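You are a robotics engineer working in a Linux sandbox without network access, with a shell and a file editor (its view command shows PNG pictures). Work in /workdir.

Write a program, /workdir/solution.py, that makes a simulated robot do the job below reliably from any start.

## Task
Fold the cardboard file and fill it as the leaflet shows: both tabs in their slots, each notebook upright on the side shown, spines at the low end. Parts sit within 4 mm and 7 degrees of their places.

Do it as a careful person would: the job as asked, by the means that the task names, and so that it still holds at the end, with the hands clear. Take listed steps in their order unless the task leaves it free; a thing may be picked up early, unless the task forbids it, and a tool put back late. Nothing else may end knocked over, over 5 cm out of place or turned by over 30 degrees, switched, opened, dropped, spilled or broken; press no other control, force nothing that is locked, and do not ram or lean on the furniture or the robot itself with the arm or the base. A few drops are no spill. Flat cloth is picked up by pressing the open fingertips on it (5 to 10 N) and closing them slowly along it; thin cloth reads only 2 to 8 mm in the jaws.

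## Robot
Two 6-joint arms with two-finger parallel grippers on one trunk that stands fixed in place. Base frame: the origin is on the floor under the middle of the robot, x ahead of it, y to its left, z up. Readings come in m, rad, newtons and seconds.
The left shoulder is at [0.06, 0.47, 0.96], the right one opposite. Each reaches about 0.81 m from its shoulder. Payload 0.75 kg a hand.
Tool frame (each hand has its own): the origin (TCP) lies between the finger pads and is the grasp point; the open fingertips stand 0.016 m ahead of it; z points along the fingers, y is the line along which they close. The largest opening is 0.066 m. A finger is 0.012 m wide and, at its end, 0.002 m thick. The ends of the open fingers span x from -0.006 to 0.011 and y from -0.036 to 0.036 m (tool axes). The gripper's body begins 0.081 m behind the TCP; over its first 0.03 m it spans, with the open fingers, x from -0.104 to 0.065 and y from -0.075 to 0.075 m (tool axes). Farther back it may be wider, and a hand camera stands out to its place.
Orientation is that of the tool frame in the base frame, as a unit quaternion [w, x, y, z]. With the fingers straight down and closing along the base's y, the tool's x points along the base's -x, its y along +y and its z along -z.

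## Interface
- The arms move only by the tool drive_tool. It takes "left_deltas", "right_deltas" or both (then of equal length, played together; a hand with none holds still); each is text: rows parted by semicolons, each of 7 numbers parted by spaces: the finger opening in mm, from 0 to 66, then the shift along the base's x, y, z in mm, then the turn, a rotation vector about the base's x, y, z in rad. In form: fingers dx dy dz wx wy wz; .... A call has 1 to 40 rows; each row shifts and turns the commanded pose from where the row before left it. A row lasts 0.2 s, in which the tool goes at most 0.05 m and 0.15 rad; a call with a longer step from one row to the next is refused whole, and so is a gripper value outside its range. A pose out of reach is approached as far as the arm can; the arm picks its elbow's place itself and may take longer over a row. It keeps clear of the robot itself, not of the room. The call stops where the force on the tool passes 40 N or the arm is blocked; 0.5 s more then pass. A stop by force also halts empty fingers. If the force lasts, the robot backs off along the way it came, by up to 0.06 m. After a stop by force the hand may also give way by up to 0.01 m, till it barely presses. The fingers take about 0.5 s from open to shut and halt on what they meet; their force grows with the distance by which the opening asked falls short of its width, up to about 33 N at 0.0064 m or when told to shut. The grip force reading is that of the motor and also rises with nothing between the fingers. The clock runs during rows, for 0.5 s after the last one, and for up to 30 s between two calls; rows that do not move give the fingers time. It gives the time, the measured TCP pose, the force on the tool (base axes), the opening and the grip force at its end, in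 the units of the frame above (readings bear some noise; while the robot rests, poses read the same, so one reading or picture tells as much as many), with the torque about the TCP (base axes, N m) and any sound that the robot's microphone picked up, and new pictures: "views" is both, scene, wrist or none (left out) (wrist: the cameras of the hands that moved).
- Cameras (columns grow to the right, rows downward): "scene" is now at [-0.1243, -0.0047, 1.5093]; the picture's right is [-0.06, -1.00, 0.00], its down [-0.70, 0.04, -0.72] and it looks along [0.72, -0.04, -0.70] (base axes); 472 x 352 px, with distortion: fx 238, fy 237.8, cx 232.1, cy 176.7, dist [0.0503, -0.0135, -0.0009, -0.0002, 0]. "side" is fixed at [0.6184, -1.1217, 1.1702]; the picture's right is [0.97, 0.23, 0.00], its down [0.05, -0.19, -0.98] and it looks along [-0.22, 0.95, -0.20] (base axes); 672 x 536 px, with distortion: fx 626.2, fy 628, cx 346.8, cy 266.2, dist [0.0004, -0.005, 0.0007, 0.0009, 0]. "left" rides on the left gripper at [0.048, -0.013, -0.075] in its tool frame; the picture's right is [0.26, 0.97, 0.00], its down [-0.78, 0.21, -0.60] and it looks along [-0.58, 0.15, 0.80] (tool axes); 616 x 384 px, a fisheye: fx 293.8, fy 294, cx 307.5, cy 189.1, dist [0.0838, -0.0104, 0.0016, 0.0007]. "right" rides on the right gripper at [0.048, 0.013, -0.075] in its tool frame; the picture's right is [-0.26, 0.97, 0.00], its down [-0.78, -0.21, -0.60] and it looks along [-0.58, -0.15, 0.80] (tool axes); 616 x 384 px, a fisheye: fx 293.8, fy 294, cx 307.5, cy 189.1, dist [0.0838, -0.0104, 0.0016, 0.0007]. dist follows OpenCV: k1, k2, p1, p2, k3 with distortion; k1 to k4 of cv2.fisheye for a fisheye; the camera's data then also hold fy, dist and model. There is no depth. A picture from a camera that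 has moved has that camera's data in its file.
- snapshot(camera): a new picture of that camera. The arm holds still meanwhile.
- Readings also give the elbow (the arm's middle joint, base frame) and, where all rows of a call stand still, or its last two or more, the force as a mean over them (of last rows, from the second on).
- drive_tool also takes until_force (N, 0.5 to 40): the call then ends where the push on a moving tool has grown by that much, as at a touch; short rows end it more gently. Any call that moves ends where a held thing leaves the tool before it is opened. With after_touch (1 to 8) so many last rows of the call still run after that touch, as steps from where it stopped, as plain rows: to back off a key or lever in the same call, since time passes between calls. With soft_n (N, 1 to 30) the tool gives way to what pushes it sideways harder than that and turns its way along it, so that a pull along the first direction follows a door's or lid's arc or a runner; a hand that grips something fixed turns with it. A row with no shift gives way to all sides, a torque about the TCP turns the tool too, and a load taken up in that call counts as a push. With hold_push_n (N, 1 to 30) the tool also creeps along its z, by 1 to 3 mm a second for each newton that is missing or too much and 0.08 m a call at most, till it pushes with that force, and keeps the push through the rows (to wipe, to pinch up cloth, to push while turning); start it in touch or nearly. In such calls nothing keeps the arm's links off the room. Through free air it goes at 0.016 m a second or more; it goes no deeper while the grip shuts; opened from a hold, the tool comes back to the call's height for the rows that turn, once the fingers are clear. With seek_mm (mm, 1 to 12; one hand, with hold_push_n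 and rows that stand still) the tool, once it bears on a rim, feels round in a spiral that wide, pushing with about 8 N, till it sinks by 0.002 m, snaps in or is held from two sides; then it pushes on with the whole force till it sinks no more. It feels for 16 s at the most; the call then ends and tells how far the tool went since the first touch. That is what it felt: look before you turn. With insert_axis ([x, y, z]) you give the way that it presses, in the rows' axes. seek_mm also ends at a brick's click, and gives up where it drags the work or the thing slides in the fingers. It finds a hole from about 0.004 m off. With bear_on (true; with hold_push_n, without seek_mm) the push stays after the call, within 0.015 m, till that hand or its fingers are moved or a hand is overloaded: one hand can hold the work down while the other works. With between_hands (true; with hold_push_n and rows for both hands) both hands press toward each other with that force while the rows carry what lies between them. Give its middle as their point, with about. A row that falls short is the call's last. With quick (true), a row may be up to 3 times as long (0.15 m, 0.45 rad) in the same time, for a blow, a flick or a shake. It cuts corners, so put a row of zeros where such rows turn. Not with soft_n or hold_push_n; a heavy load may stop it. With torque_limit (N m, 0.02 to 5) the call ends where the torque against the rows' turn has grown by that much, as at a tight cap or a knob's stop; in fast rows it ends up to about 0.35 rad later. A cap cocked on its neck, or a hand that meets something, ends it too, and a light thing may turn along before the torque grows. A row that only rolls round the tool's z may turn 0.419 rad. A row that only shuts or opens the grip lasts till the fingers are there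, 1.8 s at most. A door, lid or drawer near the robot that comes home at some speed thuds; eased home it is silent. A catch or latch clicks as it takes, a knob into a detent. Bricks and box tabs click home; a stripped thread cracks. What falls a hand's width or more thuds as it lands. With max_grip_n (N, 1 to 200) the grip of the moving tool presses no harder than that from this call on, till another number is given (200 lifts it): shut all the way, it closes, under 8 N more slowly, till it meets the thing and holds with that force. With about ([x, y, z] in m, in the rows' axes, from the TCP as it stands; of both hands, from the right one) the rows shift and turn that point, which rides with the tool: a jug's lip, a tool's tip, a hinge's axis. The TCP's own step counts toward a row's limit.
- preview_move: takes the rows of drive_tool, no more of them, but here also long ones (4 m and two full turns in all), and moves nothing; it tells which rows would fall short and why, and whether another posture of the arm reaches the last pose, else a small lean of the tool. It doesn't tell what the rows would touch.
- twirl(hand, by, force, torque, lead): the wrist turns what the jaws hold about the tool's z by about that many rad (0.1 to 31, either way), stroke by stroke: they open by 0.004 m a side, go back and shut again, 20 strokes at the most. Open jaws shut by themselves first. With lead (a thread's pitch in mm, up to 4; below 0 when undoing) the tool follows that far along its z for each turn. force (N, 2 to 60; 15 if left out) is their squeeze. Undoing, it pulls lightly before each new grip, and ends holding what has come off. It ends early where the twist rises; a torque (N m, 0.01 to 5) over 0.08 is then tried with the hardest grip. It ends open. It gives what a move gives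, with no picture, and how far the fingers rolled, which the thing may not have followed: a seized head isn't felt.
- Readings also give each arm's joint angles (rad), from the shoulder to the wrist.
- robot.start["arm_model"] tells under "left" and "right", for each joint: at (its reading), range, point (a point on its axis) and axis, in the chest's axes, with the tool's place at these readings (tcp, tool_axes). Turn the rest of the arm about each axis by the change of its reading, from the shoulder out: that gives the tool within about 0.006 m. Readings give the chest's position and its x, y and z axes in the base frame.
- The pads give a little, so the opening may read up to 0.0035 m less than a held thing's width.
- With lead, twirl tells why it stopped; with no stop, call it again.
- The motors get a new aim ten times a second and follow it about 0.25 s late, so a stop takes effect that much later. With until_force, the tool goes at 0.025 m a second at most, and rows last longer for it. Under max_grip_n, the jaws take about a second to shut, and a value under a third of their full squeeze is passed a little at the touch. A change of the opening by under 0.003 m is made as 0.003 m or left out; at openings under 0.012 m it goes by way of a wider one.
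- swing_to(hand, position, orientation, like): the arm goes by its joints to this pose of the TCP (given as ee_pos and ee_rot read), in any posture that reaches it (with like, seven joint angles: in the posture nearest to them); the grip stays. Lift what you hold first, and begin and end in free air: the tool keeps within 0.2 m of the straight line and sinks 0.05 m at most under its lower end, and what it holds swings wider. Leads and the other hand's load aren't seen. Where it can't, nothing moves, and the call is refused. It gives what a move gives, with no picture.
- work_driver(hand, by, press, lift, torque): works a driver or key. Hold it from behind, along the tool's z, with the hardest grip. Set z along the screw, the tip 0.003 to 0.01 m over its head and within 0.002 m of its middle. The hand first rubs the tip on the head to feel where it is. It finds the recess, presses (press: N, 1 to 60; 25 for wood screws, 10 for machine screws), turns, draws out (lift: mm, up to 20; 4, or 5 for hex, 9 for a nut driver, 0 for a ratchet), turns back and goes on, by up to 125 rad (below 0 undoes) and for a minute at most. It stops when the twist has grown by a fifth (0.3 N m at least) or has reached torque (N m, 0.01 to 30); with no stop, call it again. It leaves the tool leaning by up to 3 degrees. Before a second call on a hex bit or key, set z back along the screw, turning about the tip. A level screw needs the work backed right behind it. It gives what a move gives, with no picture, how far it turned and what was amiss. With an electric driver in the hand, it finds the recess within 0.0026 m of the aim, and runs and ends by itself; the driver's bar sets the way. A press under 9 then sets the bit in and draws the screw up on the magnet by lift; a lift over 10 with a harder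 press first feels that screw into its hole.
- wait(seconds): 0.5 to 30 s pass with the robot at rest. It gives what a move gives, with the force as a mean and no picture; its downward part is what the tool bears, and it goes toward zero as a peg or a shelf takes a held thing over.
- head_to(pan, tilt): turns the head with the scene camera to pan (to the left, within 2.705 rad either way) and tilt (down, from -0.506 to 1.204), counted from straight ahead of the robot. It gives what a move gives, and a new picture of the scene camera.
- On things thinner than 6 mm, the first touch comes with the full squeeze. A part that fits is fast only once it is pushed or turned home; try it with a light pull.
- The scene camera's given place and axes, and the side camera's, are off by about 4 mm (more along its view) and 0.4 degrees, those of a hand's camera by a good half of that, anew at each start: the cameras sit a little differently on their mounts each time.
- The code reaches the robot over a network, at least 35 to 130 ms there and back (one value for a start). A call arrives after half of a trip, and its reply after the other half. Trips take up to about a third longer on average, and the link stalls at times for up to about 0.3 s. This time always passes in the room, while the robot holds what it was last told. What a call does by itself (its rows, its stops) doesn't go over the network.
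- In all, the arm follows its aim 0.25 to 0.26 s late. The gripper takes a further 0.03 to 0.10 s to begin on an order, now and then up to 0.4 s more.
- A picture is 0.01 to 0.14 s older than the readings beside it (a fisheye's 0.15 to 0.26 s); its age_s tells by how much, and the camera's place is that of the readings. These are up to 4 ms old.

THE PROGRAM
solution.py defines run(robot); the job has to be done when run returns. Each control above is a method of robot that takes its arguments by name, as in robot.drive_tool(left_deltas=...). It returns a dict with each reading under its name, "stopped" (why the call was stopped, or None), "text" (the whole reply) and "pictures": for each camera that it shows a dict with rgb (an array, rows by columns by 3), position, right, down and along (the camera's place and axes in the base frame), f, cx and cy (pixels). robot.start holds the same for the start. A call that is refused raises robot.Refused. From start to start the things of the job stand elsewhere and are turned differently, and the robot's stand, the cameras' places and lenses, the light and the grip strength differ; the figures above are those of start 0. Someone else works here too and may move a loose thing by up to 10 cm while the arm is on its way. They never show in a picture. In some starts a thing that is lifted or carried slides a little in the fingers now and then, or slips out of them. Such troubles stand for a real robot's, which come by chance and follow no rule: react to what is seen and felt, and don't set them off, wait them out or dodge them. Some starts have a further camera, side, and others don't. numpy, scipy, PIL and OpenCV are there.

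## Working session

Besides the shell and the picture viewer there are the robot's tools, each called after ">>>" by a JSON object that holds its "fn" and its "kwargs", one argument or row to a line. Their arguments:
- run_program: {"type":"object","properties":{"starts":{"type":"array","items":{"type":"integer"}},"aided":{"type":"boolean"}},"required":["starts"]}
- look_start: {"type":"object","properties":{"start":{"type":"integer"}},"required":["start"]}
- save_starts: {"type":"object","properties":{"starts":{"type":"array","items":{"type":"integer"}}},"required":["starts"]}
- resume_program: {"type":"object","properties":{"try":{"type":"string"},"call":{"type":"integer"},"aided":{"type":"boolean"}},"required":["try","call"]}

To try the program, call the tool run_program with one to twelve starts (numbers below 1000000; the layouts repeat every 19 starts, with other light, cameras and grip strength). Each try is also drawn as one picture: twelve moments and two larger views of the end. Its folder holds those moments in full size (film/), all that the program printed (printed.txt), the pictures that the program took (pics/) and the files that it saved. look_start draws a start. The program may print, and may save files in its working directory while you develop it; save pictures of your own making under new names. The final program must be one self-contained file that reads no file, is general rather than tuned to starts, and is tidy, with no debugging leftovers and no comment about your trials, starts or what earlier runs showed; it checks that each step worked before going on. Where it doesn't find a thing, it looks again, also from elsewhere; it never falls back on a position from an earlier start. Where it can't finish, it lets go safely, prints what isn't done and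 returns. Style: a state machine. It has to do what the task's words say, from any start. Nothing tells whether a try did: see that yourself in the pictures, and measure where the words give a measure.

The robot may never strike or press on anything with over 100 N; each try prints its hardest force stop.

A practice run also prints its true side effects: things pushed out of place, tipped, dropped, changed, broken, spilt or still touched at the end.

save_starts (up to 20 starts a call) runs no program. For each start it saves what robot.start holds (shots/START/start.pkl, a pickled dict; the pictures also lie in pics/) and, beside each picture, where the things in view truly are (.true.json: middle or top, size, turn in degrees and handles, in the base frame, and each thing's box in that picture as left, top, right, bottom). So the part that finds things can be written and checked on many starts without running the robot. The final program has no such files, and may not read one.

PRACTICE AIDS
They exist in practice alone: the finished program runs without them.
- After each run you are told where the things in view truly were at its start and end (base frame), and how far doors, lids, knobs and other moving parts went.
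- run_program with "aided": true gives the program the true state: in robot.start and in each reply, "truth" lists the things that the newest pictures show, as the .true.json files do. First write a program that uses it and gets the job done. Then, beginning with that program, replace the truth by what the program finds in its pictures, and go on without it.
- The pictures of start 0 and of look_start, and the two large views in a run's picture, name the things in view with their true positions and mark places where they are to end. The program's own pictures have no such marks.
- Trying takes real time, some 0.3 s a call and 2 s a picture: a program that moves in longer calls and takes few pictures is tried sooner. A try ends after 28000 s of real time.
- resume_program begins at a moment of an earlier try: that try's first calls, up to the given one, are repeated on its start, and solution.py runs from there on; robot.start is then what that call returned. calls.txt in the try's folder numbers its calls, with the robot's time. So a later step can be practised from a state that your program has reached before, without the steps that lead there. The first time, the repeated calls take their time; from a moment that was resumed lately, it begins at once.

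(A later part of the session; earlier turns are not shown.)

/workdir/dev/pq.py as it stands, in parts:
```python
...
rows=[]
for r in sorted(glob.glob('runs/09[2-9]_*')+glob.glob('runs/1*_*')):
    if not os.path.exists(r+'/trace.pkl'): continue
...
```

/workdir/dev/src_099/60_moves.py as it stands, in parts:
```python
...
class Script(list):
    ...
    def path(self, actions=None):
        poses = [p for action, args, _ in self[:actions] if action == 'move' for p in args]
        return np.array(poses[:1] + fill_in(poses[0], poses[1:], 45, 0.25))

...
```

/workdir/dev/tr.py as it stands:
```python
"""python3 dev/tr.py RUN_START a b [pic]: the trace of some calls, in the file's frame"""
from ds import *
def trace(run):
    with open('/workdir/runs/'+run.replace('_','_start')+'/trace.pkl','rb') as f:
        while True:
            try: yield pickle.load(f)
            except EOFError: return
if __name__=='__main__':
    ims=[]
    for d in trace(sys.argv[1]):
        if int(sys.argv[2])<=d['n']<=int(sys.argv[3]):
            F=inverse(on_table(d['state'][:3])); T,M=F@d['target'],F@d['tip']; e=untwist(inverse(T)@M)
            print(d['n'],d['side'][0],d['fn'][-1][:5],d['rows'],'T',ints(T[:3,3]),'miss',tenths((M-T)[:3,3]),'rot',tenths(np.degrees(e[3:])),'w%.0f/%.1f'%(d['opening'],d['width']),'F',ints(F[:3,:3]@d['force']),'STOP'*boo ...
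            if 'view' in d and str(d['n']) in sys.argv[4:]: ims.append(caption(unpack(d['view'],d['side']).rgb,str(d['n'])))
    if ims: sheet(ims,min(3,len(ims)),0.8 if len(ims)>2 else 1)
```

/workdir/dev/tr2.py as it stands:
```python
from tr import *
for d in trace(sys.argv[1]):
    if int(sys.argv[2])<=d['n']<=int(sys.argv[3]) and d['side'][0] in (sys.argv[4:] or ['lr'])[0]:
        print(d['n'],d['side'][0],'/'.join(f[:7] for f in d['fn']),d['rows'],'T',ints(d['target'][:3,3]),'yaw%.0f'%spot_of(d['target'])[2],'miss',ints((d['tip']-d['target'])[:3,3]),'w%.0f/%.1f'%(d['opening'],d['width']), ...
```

```bash
cd /workdir; cat solution.py; grep -n "orange" runs/101_start289/out.txt | cut -c1-200; python3 dev/tr2.py 101_289 680 745 r
```

```text
import sys
sys.path.insert(0,'/workdir/dev')
from spy import *
def run(robot):
    DROP.update(orange=36,green=40)
    launch(robot,Logged,MOST_TROUBLES=10)
29:   orange r2 true tilt 0.0 err -1.7,-0.7,0.1 yaw 0.2 seen -0.0,0.0  
30:   orange held4 true @-27.0,9.9,124.5 yaw -1.3 tilt 13.0 err 3.9,-0.5,16.9 yaw -1.3 seen 1.6,12.7  DROPPED
31: 726 orange:(88, -14),(0, 160),0(0.29) @354,42,9 F 89/89/89 S 91/89/89 L 90/87/92 T 90/95/85 TILT 25 LOST 
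684 r travel/swing 1 T 358,-193,997 yaw176 miss 0,0,0 w66/65.5 F 1,0,2 
685 r look/grip 1 T 358,-193,997 yaw176 miss -1,0,-1 w66/65.5 F 0,0,3 
686 r travel/swing 1 T 380,-180,1020 yaw149 miss 0,0,1 w66/65.5 F -7,-2,-1 
687 r look/grip 1 T 380,-180,1020 yaw149 miss 0,0,1 w66/65.5 F -7,-2,-2 
688 r travel/swing 1 T 380,-179,1053 yaw154 miss 0,0,-2 w66/65.5 F 0,0,-4 
689 r travel/swing 1 T 286,-118,1159 yaw80 miss 0,0,1 w66/65.5 F 0,-8,-2 
690 r travel/swing 1 T 297,-70,956 yaw156 miss 1,0,1 w66/65.5 F 1,2,2 
691 r look/grip 1 T 297,-70,956 yaw156 miss 1,0,-1 w66/65.5 F 1,1,3 
692 r take/grip 1 T 297,-70,956 yaw156 miss 1,0,-2 w44/43.5 F -1,-4,2 
693 r take/move 12 T 365,-102,909 yaw156 miss 1,0,-1 w44/43.5 F -1,0,2 
694 r take/grip 1 T 365,-102,909 yaw156 miss 1,0,-1 w0/21.7 F -1,0,6 
695 r reach/move 2 T 366,-101,916 yaw157 miss 2,-1,-4 w0/21.7 F 2,9,-10 
696 r reach/move 1 T 366,-101,916 yaw157 miss 2,-2,-4 w0/21.7 F 2,9,-9 
697 r reach/move 1 T 366,-101,916 yaw157 miss 2,-2,-3 w0/21.7 F 2,8,-9 
698 r reach/move 5 T 367,-102,944 yaw162 miss 0,-1,-3 w0/21.7 F 3,8,-9 
699 r bring/grip 1 T 367,-102,944 yaw162 miss 0,-2,-3 w44/43.8 F -1,-2,1 
700 r bring/grip 1 T 367,-102,944 yaw162 miss 0,-2,-3 w0/19.1 F -1,-1,0 
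701 r reach/move 7 T 366,-101,984 yaw157 miss 0,0,-4 w0/17.7 F -1,-2,-8 
702 r reach/move 4 T 366,-101,1048 yaw157 miss -1,2,-3 w0/17.7 F 1,0,-8 
703 r reach/move 2 T 362,-80,1051 yaw162 miss -1,3,-3 w0/17.7 F 0,0,-8 
704 r reach/move 2 T 358,-58,1055 yaw168 miss -2,2,0 w0/17.7 F 1,6,-7 
705 r reach/move 2 T 354,-36,1058 yaw173 miss -1,1,-3 w0/17.7 F -1,0,-9 
706 r reach/move 2 T 350,-14,1058 yaw179 miss -2,1,-2 w0/17.7 F 1,6,-6 
707 r reach/move 2 T 347,8,1058 yaw-176 miss -1,1,-2 w0/17.7 F 0,0,-6 
708 r reach/move 2 T 343,30,1061 yaw-170 miss -1,1,-5 w0/17.7 F 1,3,-8 
728 r reach/move 4 T 349,28,1075 yaw-2 miss 0,-1,-3 w0/17.4 F 0,2,-2 
729 r reach/move 1 T 349,28,1075 yaw-2 miss 1,-1,-3 w0/17.4 F 1,2,-1 
730 r reach/move 5 T 382,11,1075 yaw-2 miss 1,1,-6 w0/17.4 F 1,10,-8 
731 r reach/move 5 T 415,-6,1075 yaw-2 miss 0,1,-5 w0/17.4 F 2,10,-8 
732 r reach/move 5 T 449,-22,1075 yaw-2 miss 1,-1,-7 w0/17.4 F 4,9,-7 
733 r reach/move 5 T 449,-22,1036 yaw-2 miss 2,-2,-2 w0/17.4 F 0,-1,-1 
734 r reach/move 5 T 449,-22,996 yaw-2 miss 2,-3,-2 w0/17.4 F 1,0,-2 
735 r reach/move 5 T 449,-22,956 yaw-2 miss 2,0,0 w0/17.4 F -2,-6,-1 
736 r reach/move 15 T 449,-22,912 yaw-2 miss 1,2,26 w0/17.1 F -3,-7,14 
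737 r relax/move 1 T 449,-20,938 yaw2 miss 0,0,0 w0/17.1 F -1,-1,0 
738 r set_dow/grip 1 T 449,-20,938 yaw2 miss 0,0,0 w32/31.9 F 0,1,-1 
739 r leave/grip 1 T 449,-20,938 yaw2 miss 0,0,0 w34/35.1 F 0,1,-1 
740 r leave/move 10 T 449,-20,998 yaw2 miss 1,0,-5 w34/35.1 F 2,6,-5 
741 r leave/grip 1 T 449,-20,998 yaw2 miss 1,0,-5 w66/66.1 F 0,0,0 
742 r park/swing 1 T 406,13,1420 yaw74 miss -1,2,-1 w66/66.1 F 0,0,-4 
743 r park/swing 1 T 439,-467,1100 yaw178 miss 1,1,-2 w66/66.1 F 7,0,3 
```

View /workdir/runs/101_start289/film.png

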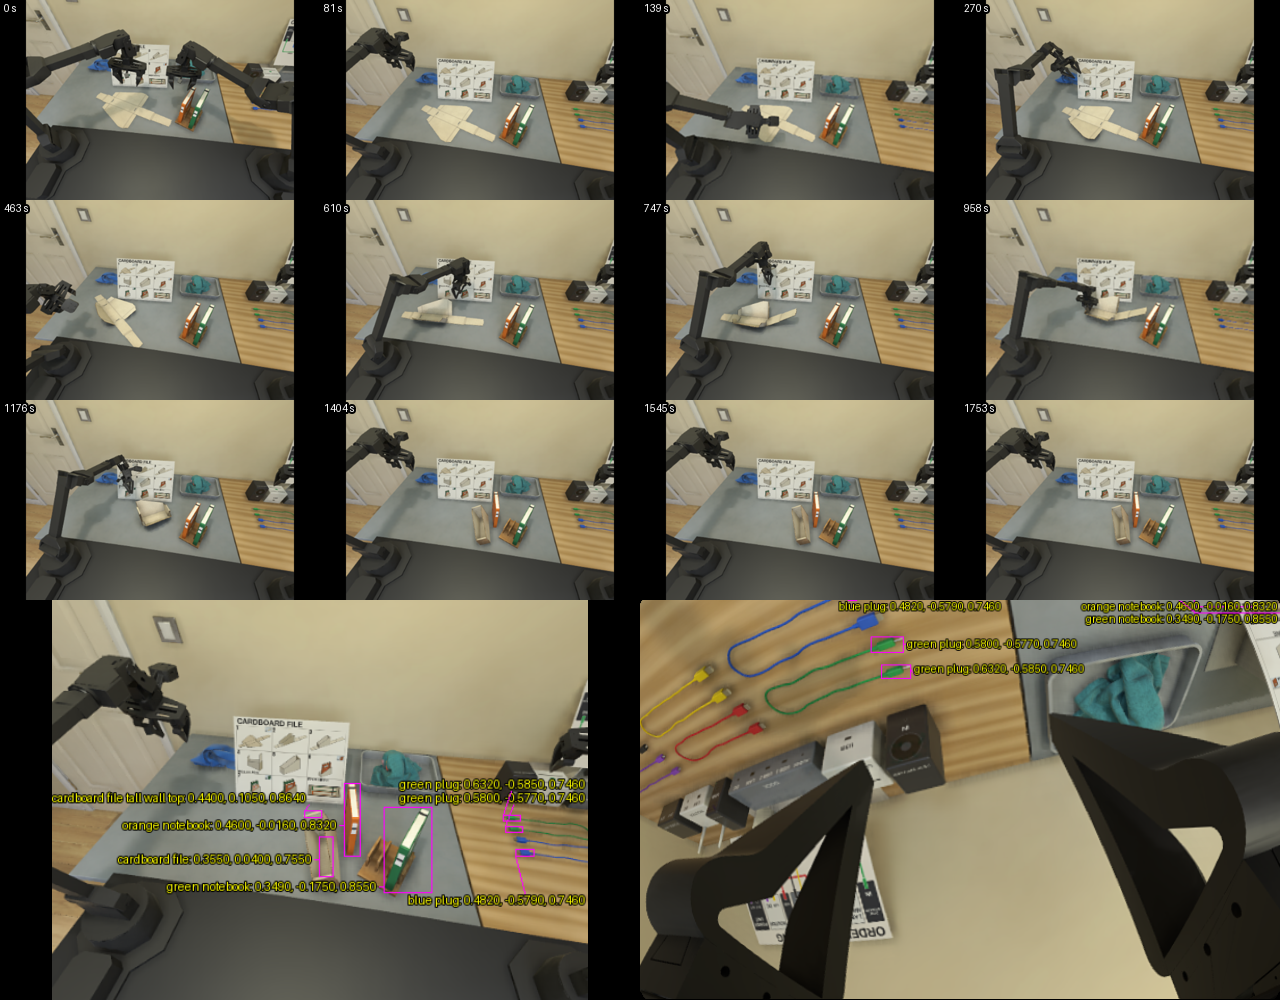

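```bash
cd /workdir && pkill -f pl8.py; cat > dev/pw.py <<'EOF'
"""width changes while carrying"""
from tr import *
out=[]
for r in sorted(glob.glob('runs/09[2-9]_*')+glob.glob('runs/1*_*')):
    if not os.path.exists(r+'/trace.pkl'): continue
    w=None
    for d in trace(os.path.basename(r).replace('start','')):
        if d['side']!='right' or not any(k in d['doing'] for k in ('orange','green')): continue
        if d['fn'][-1]=='grip': w=d['width'] if d['fn'][0]=='take' and d['opening']==0 else (w if d['fn'][0]=='bring' else None); lo=0; 
        elif w and d['opening']==0: out.append((d['width']-w,os.path.basename(r),d['n'],w))
a=np.array([o[0] for o in out]); print(len(a),np.percentile(a,[0.5,2,50,98,99.9]),sorted({round(o[3],1) for o in out}))
seen=set()
for o in out:
    if abs(o[0])>0.9 and (o[1],round(o[0])) not in seen: seen.add((o[1],round(o[0]))); print(o)
EOF
python3 dev/pw.py
```

```text
2119 [-4.  -0.1  0.   0.1  0.2] [21.6, 21.7, 21.8, 23.6, 23.7, 23.8]
(-23.7, '096_start236', 869, 23.7)
(-4.0, '101_start289', 701, 21.7)
(-12.2, '101_start298', 694, 21.7)
(-23.599999999999998, '101_start298', 822, 23.599999999999998)
(-21.6, '101_start299', 667, 21.6)
(-23.8, '101_start299', 817, 23.8)
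(-21.8, '101_start305', 707, 21.8)
(-23.8, '101_start305', 850, 23.8)
```

```bash
cd /workdir; ls; wc -l src/*.py dev/sol.py; cat solution.py | head -40
```

```text
dev
pics
runs
shots
solution.py
src
start0
   132 src/10_base.py
    63 src/20_kin.py
   187 src/30_card.py
   202 src/40_view.py
   117 src/45_fit.py
   161 src/50_room.py
   218 src/55_arm.py
   110 src/57_cal.py
   408 src/60_moves.py
   173 src/65_books.py
   156 src/68_survey.py
   140 src/70_plan.py
   129 src/75_eyes.py
   337 src/80_job.py
  2533 dev/sol.py
  5066 total
import sys
sys.path.insert(0,'/workdir/dev')
from spy import *
def run(robot):
    DROP.update(orange=36,green=40)
    launch(robot,Logged,MOST_TROUBLES=10)
```

```bash
cd /workdir; cat src/65_books.py
```

```text
# ---------------------------------------------------------- the notebooks
# A notebook's frame: the origin under its middle, x from the spine to the fore-edge.

# Its weight in N; its redness and yellowness; the mix of red, green and blue in which it stands out; where it stands in
# the rack and where it ends in the file; how deep it is gripped; the grips, by the fingers' lean and their place along
# its top; how far to the second side of its place it comes over the file and goes down; and the gates it may come
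# through: so far behind its place and so high.
Book = namedtuple('Book', 'name size weight tint mix slot place depth grips aside gates')
BOOKS = (Book('orange', np.array([150, 22, 185]), 4.8, (0.4, 0.4), (0.85, 0, -1.1), shift(0, 36, 10), shift(0, -14.5, CARD),
              30, ((0, 0), (15, 3), (30, 2), (75, -16), (88, -14), (60, -22)), (7, 7), ((0, 160),)),
         Book('green', np.array([155, 24, 210]), 6.1, (-0.2, 0.2), (-2.3, 2.3, -0.45), shift(0, -36, 10), shift(0, 14, CARD),
              21, ((0, 0), (15, 3), (30, 5), (45, 5), (60, 3), (72, 0), (82, -5)), (12, -3), ((0, 212), (185, 156))))


def filed_before(book):
    return BOOKS[:[other.name for other in BOOKS].index(book.name)]


def standing(frame, size):
    return frame @ shift(z=size[2] / 2), size / 2


def outline_of(size):
    return grid(np.linspace(-0.5, 0.5, 7), (-0.5, 0.5), (0, 1)) * size


FILE_BOXES = [standing(shift(x), np.array([length, 68, height])) for x, length, height in ((0, 198, 72), (25, 148, 97), (55, 88, 126))]


def book_hold(book, lean, x):
    depth = book.depth if lean < 70 else book.depth - 4
    return hand((x, 0, book.size[2] - depth), (cs(lean)[1], 0, -cs(lean)[0]), Y)


def hover(tip):
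    return up(back(tip, 75), 45)


def way_in(book, gate):
    """From the gate to the mouth of the file, and down to its floor; as frames from the notebook's place."""
    over, down = book.aside
    return pose(origin=[(-gate[0], over, gate[1]), (0, over, 154), (0, down, 152), (0, down, 108), (0, down, 66), (0, 0, 44)])


def ways_out(book, frame):
    """The ways up from where a notebook stands, each as 6 frames.

    Far out the shoulder cannot raise it: so it may first be drawn back along the rack, and swung in about the wrist.
    """
    level = up(on_table(spot_of(frame)), carry(frame, outline_of(book.size)[::2])[:, 2].max() - TABLE)
    ways = []
    for draw, turn in ((0, 0), (60, 0), (110, 0), (160, 0), (170, 35)):
        swung = level @ shift(-draw) @ hinge((-210, 0, 0), Z, turn)
        ways.append([frame, up(level, 8), level @ shift(-draw, 0, 8), *[up(swung, height) for height in (8, 76, 140)]])
    return np.array(ways)


def book_route(book, frame, places, gate, way):
    """A notebook's frames on the way to each place: 6 to lift it; 6 across to the gate; then in."""
    out = ways_out(book, frame)[way]
    start, height = spot_of(out[-1]), out[-1, 2, 3] - TABLE
    down = places[:, None] @ way_in(book, gate)
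    t = np.linspace(1 / 6, 5 / 6, 5)[:, None]
    across = on_table(start + spot_way(start, spot_of(down[:, 0]))[:, None] * t)
    across = across @ pose(origin=Z * (height + np.minimum(2 * t, 1) * (gate[1] - height)))
    return np.concatenate([np.broadcast_to(out, (len(places), 6, 4, 4)), across, down, places[:, None]], 1)


def misplaced(book, frame, state):
    """How far a notebook is from its place; a degree counts as half a millimetre."""
    middle = shift(z=book.size[2] / 2)
    off = untwist(inverse(on_table(state[:3]) @ book.place @ middle) @ frame @ middle)
    return max(np.hypot(*off[:2]), abs(off[2]) - 3, np.degrees(np.linalg.norm(off[3:])) / 2)


class Load:
    """A notebook in a hand, and the way by which it came."""

    def __init__(self, arm, book, frame):
        self.arm, self.book, self.trail = arm, book, [frame]
        self.seen_at(frame)

    def seen_at(self, frame):
        self.hold = inverse(frame) @ self.arm.tip

    @property
    def frame(self):
        return self.arm.tip @ inverse(self.hold)

    @property
    def held(self):
        return abs(self.arm.width + 1.5 - self.book.size[1]) < 4

    @property
    def lag(self):
        """How far the hand has stayed above where it was sent."""
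        return (self.arm.tip - self.arm.target)[2, 3]

    def can_follow(self, frames, room):
        path = np.array(fill_in(self.frame, frames, 40, 0.2)) @ self.hold
        return self.arm.reach.margins(path[None], room, 0.05)[0].max() > 0.04

    def take(self):
        self.arm.grip(0, FULL)
        if not self.held:
            raise Trouble(f'the fingers missed the {self.book.name} notebook')
        self.arm.load = self.book.weight

    def reach(self, frame, step):
        """Take the notebook to a frame; false if it meets something or comes to rest on it."""
        arrived = self.arm.move(frame @ self.hold, step=step, angle=0.07)
        if not self.held:
            raise Trouble(f'the {self.book.name} notebook slipped from the fingers')
        return arrived and self.lag < 7

    def lower(self, *frames):
        """The same in short steps, each corrected by what the one before fell short."""
        for frame in fill_in(self.frame, frames, 14, 1):
            start = self.arm.goal
            if not self.reach(frame, 5):
                return False
            self.arm.trim(start)
        return True

    def bring(self, *frames, step=16):
        for frame in frames:
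            if not self.reach(frame, step):
                raise Trouble(f'the {self.book.name} notebook met something')
            self.trail.append(frame)

    def shift_to(self, frame):
        """Lift the notebook a little, and bring it down to just over a frame nearby."""
        self.reach(up(self.frame, 14), 3)
        self.lower(*[up(frame, height) for height in (14, 9, 4)])

    def set_down(self, frame):
        """Go down until the notebook stands, hand its weight over and open the fingers a little; false if it stood early."""
        for depth in (0, 3, 6, 9):
            if not self.reach(up(frame, -depth), 3) or self.lag > 3:
                break
        early = self.lag - depth > 9
        self.arm.relax()
        self.arm.grip(self.book.size[1] + 10)
        return not early

    def retreat(self, room, suits):
        """Go back with the notebook to a free spot that suits it, or else to where it came from."""
        outline, others = outline_of(self.book.size), room.without(self.book.name)
        while len(self.trail) > 2:
            here = self.trail.pop()
            self.reach(here, 8)
            spots = spot_of(here) + grid((0, -50, 50, -100, 100), (0, -50, 50, -100, 100), [0])
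            for low in on_table(spots[others.holds(outline, spots, 30) & (here[2, 3] > TABLE + 130)]):
                path = np.array(fill_in(here, [here, up(low, here[2, 3] - TABLE), up(low, 4)], 40, 1))
                if others.distance(carry(path, outline) + 25 * Z).min() > 15 and self.can_follow(path, others) and suits(low):
                    self.bring(*path[:-1], step=8)
                    return low
        return self.trail[0]

    def leave(self, room, suits):
        """Take the hand away, having put down what it still holds."""
        if self.held:
            frame = self.retreat(room, suits)
            room.put(self.book, frame)
            self.set_down(frame)
        elif self.arm.load:
            room.stand(self.book, spot_of(self.frame))
        self.arm.load = 0
        self.arm.grip(self.book.size[1] + 12)
        self.arm.move(up(self.arm.target, self.book.depth + 30), step=6)
        self.arm.grip(WIDE)
```

```bash
cd /workdir; cat src/80_job.py
```

```text
# ------------------------------------------------------------------ the job

def errand(step):
    return step.name if isinstance(step, Fold) else f'put the {step.name} notebook in its place'


class Job:
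    """A state machine: each state is a method that does its part and gives the next state."""

    MOST_TRIES, MOST_TROUBLES = 6, 20

    def __init__(self, robot):
        self.robot, self.room = robot, Room()
        self.left, self.right = Arm(robot, 'left', self.room), Arm(robot, 'right', self.room)
        self.left.partner, self.right.partner = self.right, self.left
        self.eyes, self.planner = Eyes(robot, self.room), Planner(self.room, self.left, self.right)
        self.working = self.holder = self.watcher = self.load = self.doubted = None
        self.calibrated = self.lost = False
        self.state = self.expected = None
        self.clicked, self.filed, self.brought, self.folded_at = set(), {}, {}, []
        self.tries, self.slides, self.troubles = Counter(), 0, 0

    def run(self, state):
        while state and self.troubles < self.MOST_TROUBLES + 4:
            try:
                state = state()
            except (Trouble, self.robot.Refused, ValueError) as trouble:
                print('Trouble:', trouble)
                self.troubles += 1
                state = partial(self.recover, trouble) if self.troubles <= self.MOST_TROUBLES else self.finish

    # ------------------------------------------------------------- states

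    def survey(self):
        for arm in (self.left, self.right):
            arm.park()
        self.believe(self.eyes.survey(elsewhere=self.troubles > 0))
        return self.calibrate

    def calibrate(self):
        for arm, count, distances in ((self.left, 9, (280, 380)), (self.right, 6, (300, 500))):
            calibrate(self.use(arm), self.room, self.state, self.eyes.chance, count, distances)
            self.use(None)
            if spot_distance(self.state[:3], self.eyes.sight_file(self.state, 112, 48)) > 12:
                raise Trouble('the blank was moved while it was measured')
        self.calibrated = True
        return self.inspect

    def search(self):
        self.use(None)
        sighted = np.r_[self.eyes.sight_file(self.expected, 320, 180), self.expected[3:]]
        self.room.file_states = [self.state, self.expected, sighted]
        return partial(self.inspect, sighted)

    def inspect(self, sighted=None):
        expected = self.expected if sighted is None else sighted
        guesses = [expected, np.r_[expected[:3], self.state[3:]], self.state]
        guesses += [altered(expected, fold.result) for e in (LOW, TALL) if latched(expected, e) and e not in self.clicked
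                    for fold in FOLDS if fold.name == f'curl the {END_WORD[e]} wall']
        guesses = [guess for i, guess in enumerate(guesses) if all(abs(guess - other).max() > 3 for other in guesses[:i])]
        coming = [fold for fold in FOLDS if not fold.done(expected)][:1]
        creases = {name for name, slot in SLOT.items() if abs(expected - self.state)[slot] > 8}
        creases |= {name for fold in coming for name in list(fold.result)[:1]}
        self.believe(self.eyes.find_file(self.use(self.left), guesses, creases))
        for book in self.filed.values():
            self.room.put(book, self.eyes.find_book(self.left, book, self.place(book))[0])
        self.eyes.look_round()
        return self.decide

    def decide(self):
        if len(self.filed) == 2 and not self.in_place(BOOKS[0], 3.5) and self.tries['unload'] < 2:
            return partial(self.unload, BOOKS[1])
        steps = [fold for fold in FOLDS if not fold.done(self.state) and not self.filed]
        steps += [book for book in list(self.filed.values())[-1:] if not self.in_place(book, 3.2) and self.tries[book.name] < 3]
        steps += [book for book in BOOKS if book.name not in self.filed]
        if not steps or self.tries[steps[0].name] >= self.MOST_TRIES:
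            return self.finish
        step = steps[0]
        failures = [spot for name, spot in self.folded_at if name == step.name]
        stuck = sum(spot_distance(self.state[:3], spot) < 40 for spot in failures) > 1
        movable = self.slides < 4 and not self.filed
        if movable and (stuck or self.planner.best_ease(step, self.state, self.state[None, :3])[0] < EASY - 0.03):
            coming = [later for later in steps[:4] if later is not BOOKS[1]]
            found = self.planner.relocation(coming, self.state, failures if stuck else [])
            if found:
                return partial(self.slide, *found)
        self.slides = 0
        self.tries[step.name] += 1
        return partial(self.fold if isinstance(step, Fold) else self.adjust if step.name in self.filed else self.fetch, step)

    def slide(self, arm, script):
        self.slides += 1
        self.expected = np.r_[spot_of(on_table(self.state[:3]) @ script.carried[-1]), self.state[3:]]
        self.perform(arm, script)
        return self.inspect

    def fold(self, fold):
        self.folded_at.append((fold.name, self.state[:3]))
        way = self.choose_way(fold)
        self.expected = altered(self.state, fold.result)
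        clicks = self.left.clicks + self.right.clicks
        self.perform(*self.planner.ways(fold, self.state)[way])
        if self.left.clicks + self.right.clicks > clicks:
            self.clicked |= {e for e in (LOW, TALL) if ('inner', e) in fold.result and latched(self.expected, e)}
        return self.inspect

    def fetch(self, book):
        """Take a notebook from where it stands and carry it to a gate near the file."""
        if self.tries[book.name] > 1:
            self.use(self.right)
            self.eyes.sight_book(book)
        frame = self.look_at(book)
        grip, gate, out = way = self.planner.ways_to_load(book)[self.choose_way(book)]
        self.take(book, grip, self.planner.book_margins(book, way, self.state[None, :3]))
        route = book_route(book, frame, self.place(book)[None], gate, out)[0]
        self.load.bring(*route[1:5], step=6)
        self.load.bring(*route[5:12])
        self.brought[book.name] = grip, self.load.trail
        return partial(self.insert, book, way_in(book, gate))

    def insert(self, book, stops):
        """Lower the notebook into the file, while the other hand's camera watches."""
        load = self.load
        self.reserve(self.place(book) @ stops)
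        self.watch(load.frame, fit_held_book)
        if not load.can_follow(self.place(book) @ stops, Room()):
            raise Trouble(f'the {book.name} notebook has turned too far in the fingers')
        load.bring(*self.place(book) @ stops[:3], step=8)
        self.room.put(book, self.place(book))
        for aside in (0, -2, 2, -4):
            self.watch(load.frame, fit_held_book)
            if load.lower(*self.place(book) @ shift(y=aside) @ stops[2:], up(self.place(book), 4)):
                return partial(self.seat, book)
            load.reach(up(load.frame, stops[2][2, 3] + TABLE - load.frame[2, 3]), 6)
        raise Trouble(f'the {book.name} notebook does not go into the file')

    def adjust(self, book):
        """Take hold of a notebook that stands in the file but not in its place, and shift it there."""
        frame, place = self.look_at(book), self.place(book)
        route = np.array([frame, up(frame, 14), up(place, 14), place])
        margins = [self.planner.carry_margins(book, grip, route[None]) for grip in book.grips]
        best = int(np.argmax([min(each_one.max(), 0.3) for each_one in margins]))
        if margins[best].max() < BARELY:
            raise Trouble(f'no room to {errand(book)}')
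        self.take(book, book.grips[best], margins[best])
        self.reserve(route)
        self.load.shift_to(place)
        return partial(self.seat, book)

    def unload(self, book):
        """Take a notebook out again by the way it came, to make room for the fingers at the one beside it."""
        self.tries['unload'] += 1
        self.tries[BOOKS[0].name] = 0
        frame, (grip, trail) = self.look_at(book), self.brought[book.name]
        self.take(book, grip, self.planner.carry_margins(book, grip, np.array([[frame, *trail[:-5:-1]]])))
        self.load.trail = trail
        self.load.reach(up(self.load.frame, 14), 3)
        self.let_go()
        return self.inspect

    def seat(self, book):
        """Stand the notebook on the file's floor, and shift it until it is seen to be in its place."""
        load = self.load
        for corrections in range(5):
            if not load.set_down(self.place(book)):
                break
            self.watch(self.place(book), fit_book)
            if corrections == 4 or misplaced(book, load.frame, self.state) < 1.8 + 0.2 * corrections:
                break
            load.take()
            load.shift_to(self.place(book))
        self.let_go()
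        return self.inspect

    def recover(self, trouble):
        self.expected = self.state if self.load else self.expected
        self.let_go()
        if not self.calibrated:
            return self.survey
        self.lost = isinstance(trouble, Lost) and not self.lost
        return self.search if self.lost else self.inspect

    def finish(self):
        self.let_go()
        self.use(None)
        if self.state is None:
            print('Not done: nothing was folded or filled.')
            return
        undone = [fold for fold in FOLDS if not fold.done(self.state)] + [book for book in BOOKS if not self.in_place(book, 4)]
        print('Not done: ' + '; '.join(map(errand, undone)) + '.' if undone else 'The file is folded and filled.')

    # ------------------------------------------------------------ helpers

    def believe(self, state):
        for name, book in self.filed.items():
            self.room.put(book, on_table(state[:3]) @ inverse(on_table(self.state[:3])) @ self.room.books[name])
        self.state = self.expected = state
        self.room.file_states = [state]

    def place(self, book):
        return on_table(self.state[:3]) @ book.place

    def in_place(self, book, within):
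        return book.name in self.filed and misplaced(book, self.room.books[book.name], self.state) < within

    def confirm(self, view, outline, frame):
        """Make sure from the hand's camera that a thing has not been moved, unless it was just found there again."""
        doubted, self.doubted = self.doubted, None
        if (doubted is None or spot_distance(doubted, spot_of(frame)) > 5) and not self.eyes.still_there(view, outline, frame):
            self.expected, self.doubted = self.state, spot_of(frame)
            raise Trouble('what the hand came for does not look as it did')

    def look_at(self, book):
        """Measure a standing notebook with the camera of the hand that is to take it."""
        self.room.put(book, self.eyes.find_book(self.use(self.right), book, self.room.books[book.name])[0])
        return self.room.books[book.name]

    def take(self, book, grip, margins):
        """Grip a standing notebook, with the hand turned and the wrist bent in the way that has the widest margin."""
        arm, frame = self.right, self.room.books[book.name]
        flip, posture, _ = np.unravel_index(margins.argmax(), margins.shape)
        tip = frame @ book_hold(book, *grip) @ (FLIP if flip else HERE)
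        arm.travel(arm.reach.joints(hover(tip))[posture])
        self.confirm(book_view(arm.look(), book, self.room.hiding(book)), partial(book_outline, book, frame), frame)
        arm.grip(44, FULL)
        if not arm.move(tip, step=8):
            raise Trouble(f'the hand met something over the {book.name} notebook')
        self.load = Load(arm, book, frame)
        self.load.take()

    def reserve(self, frames):
        """Keep the watching arm out of the way that the notebook in the hand is to go."""
        load = self.load
        self.room.reserved = [box for frame in frames for box in (standing(frame, load.book.size), *load.arm.boxes(frame @ load.hold))]

    def watch(self, frame, fit):
        """Measure the notebook at the hand, and the file, with the other hand's camera."""
        load, self.watcher = self.load, self.load.arm.partner
        frame, views = self.eyes.find_book(self.watcher, load.book, frame, fit)
        load.seen_at(frame)
        self.believe(self.eyes.find_file(self.watcher, [self.state], (), [standing(frame, load.book.size)], views[-2:]))

    def let_go(self):
        """Take the hands off whatever they are at. A notebook in the air is first stood somewhere."""
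        arm, watcher, load = self.working, self.watcher, self.load
        self.watcher = None
        if watcher:
            watcher.travel(PARKED)
        self.room.reserved, self.load = [], None
        if load:
            load.leave(self.room, partial(self.planner.can_fetch, load.book, self.state))
            self.filed.pop(load.book.name, None)
            if misplaced(load.book, self.room.books[load.book.name], self.state) < 25:
                self.filed[load.book.name] = load.book
        elif arm:
            arm.push = np.zeros(3)
            arm.grip(WIDE)
            if self.room.distance(arm.tip[:3, 3]) < 50:
                arm.move(back(arm.tip, 40), up(back(arm.tip, 40), 40), step=10)
        self.release_hold()

    def use(self, arm):
        """Only one arm is over the table at a time."""
        if self.working not in (None, arm):
            self.working.park()
        self.working = arm
        return arm

    def choose_way(self, step):
        ease = self.planner.ease(step, self.state, self.state[None, :3])[:, 0]
        if ease.max() < BARELY:
            raise Trouble(f'no room to {errand(step)}')
        worth = [min(e, 0.3) - 0.005 * way - 0.06 * self.tries[step.name, way] - 0.2 * (e < FAIR) - (e < BARELY) for way, e in enumerate(ease)]
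        way = int(np.argmax(worth))
        self.tries[step.name, way] += 1
        return way

    def perform(self, arm, script):
        """Play a script on the file, while the other hand holds it if need be."""
        turned = self.approach(self.use(arm), script)
        view = arm.look().balance(self.state[:2]).but(boxes=self.eyes.in_the_way(arm))
        self.confirm(view, partial(contour, self.state), on_table(self.state[:3]))
        self.room.file_states = [self.state, self.expected]
        if script.holds and not self.hold(arm, script):
            raise Trouble('the other hand missed the side')
        self.play(arm, script, turned)
        self.release_hold()
        arm.grip(WIDE)

    def approach(self, arm, script):
        """Go to where a script begins, in the posture that suits it best; gives the way round of the hand."""
        margins = script.margins(arm, self.state[None, :3])[..., 0]
        flip, posture = np.unravel_index(margins.argmax(), margins.shape)
        turned = FLIP if flip else HERE
        arm.travel(arm.reach.joints(on_table(self.state[:3]) @ script.path()[0] @ turned)[posture])
        return turned

    def play(self, arm, script, turned):
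        arm.grip(script[0][2]['opening'], FULL)
        halted, clicks = False, arm.clicks
        for i, (action, args, options) in enumerate(script):
            if action == 'go_on_alone':
                self.release_hold()
            elif action == 'hold_unless_clicked':
                if arm.clicks == clicks:
                    self.hold(arm, script)
            elif action == 'move':
                tips = on_table(self.state[:3]) @ np.array(args) @ turned
                first = np.linalg.norm((tips - arm.tip)[:, :3, 3], axis=1).argmin() if halted else 0
                opening = np.broadcast_to(arm.opening if options['opening'] is None else options['opening'], len(tips))[first:]
                halted = not arm.move(*tips[first:], **{**options, 'opening': opening})
                if halted and i < script.approach:
                    raise Trouble('the hand met something on its way to the card')
            else:
                getattr(arm, action)(*args)

    def hold(self, arm, script):
        """Grip the file with the other hand; false if its fingers miss the card."""
        hold = script.holds[script.hold_margins(arm, self.state[None, :3]).argmax()]
        self.holder = arm.partner
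        self.play(self.holder, hold, self.approach(self.holder, hold))
        return CARD - 3.5 < self.holder.width < 4 * CARD

    def release_hold(self):
        arm, self.holder = self.holder, None
        if arm:
            arm.press(0)
            arm.grip(26)
            arm.move(back(arm.tip, 85))
            arm.grip(WIDE)
            arm.park()


def run(robot):
    job = Job(robot)
    job.run(job.survey)
```

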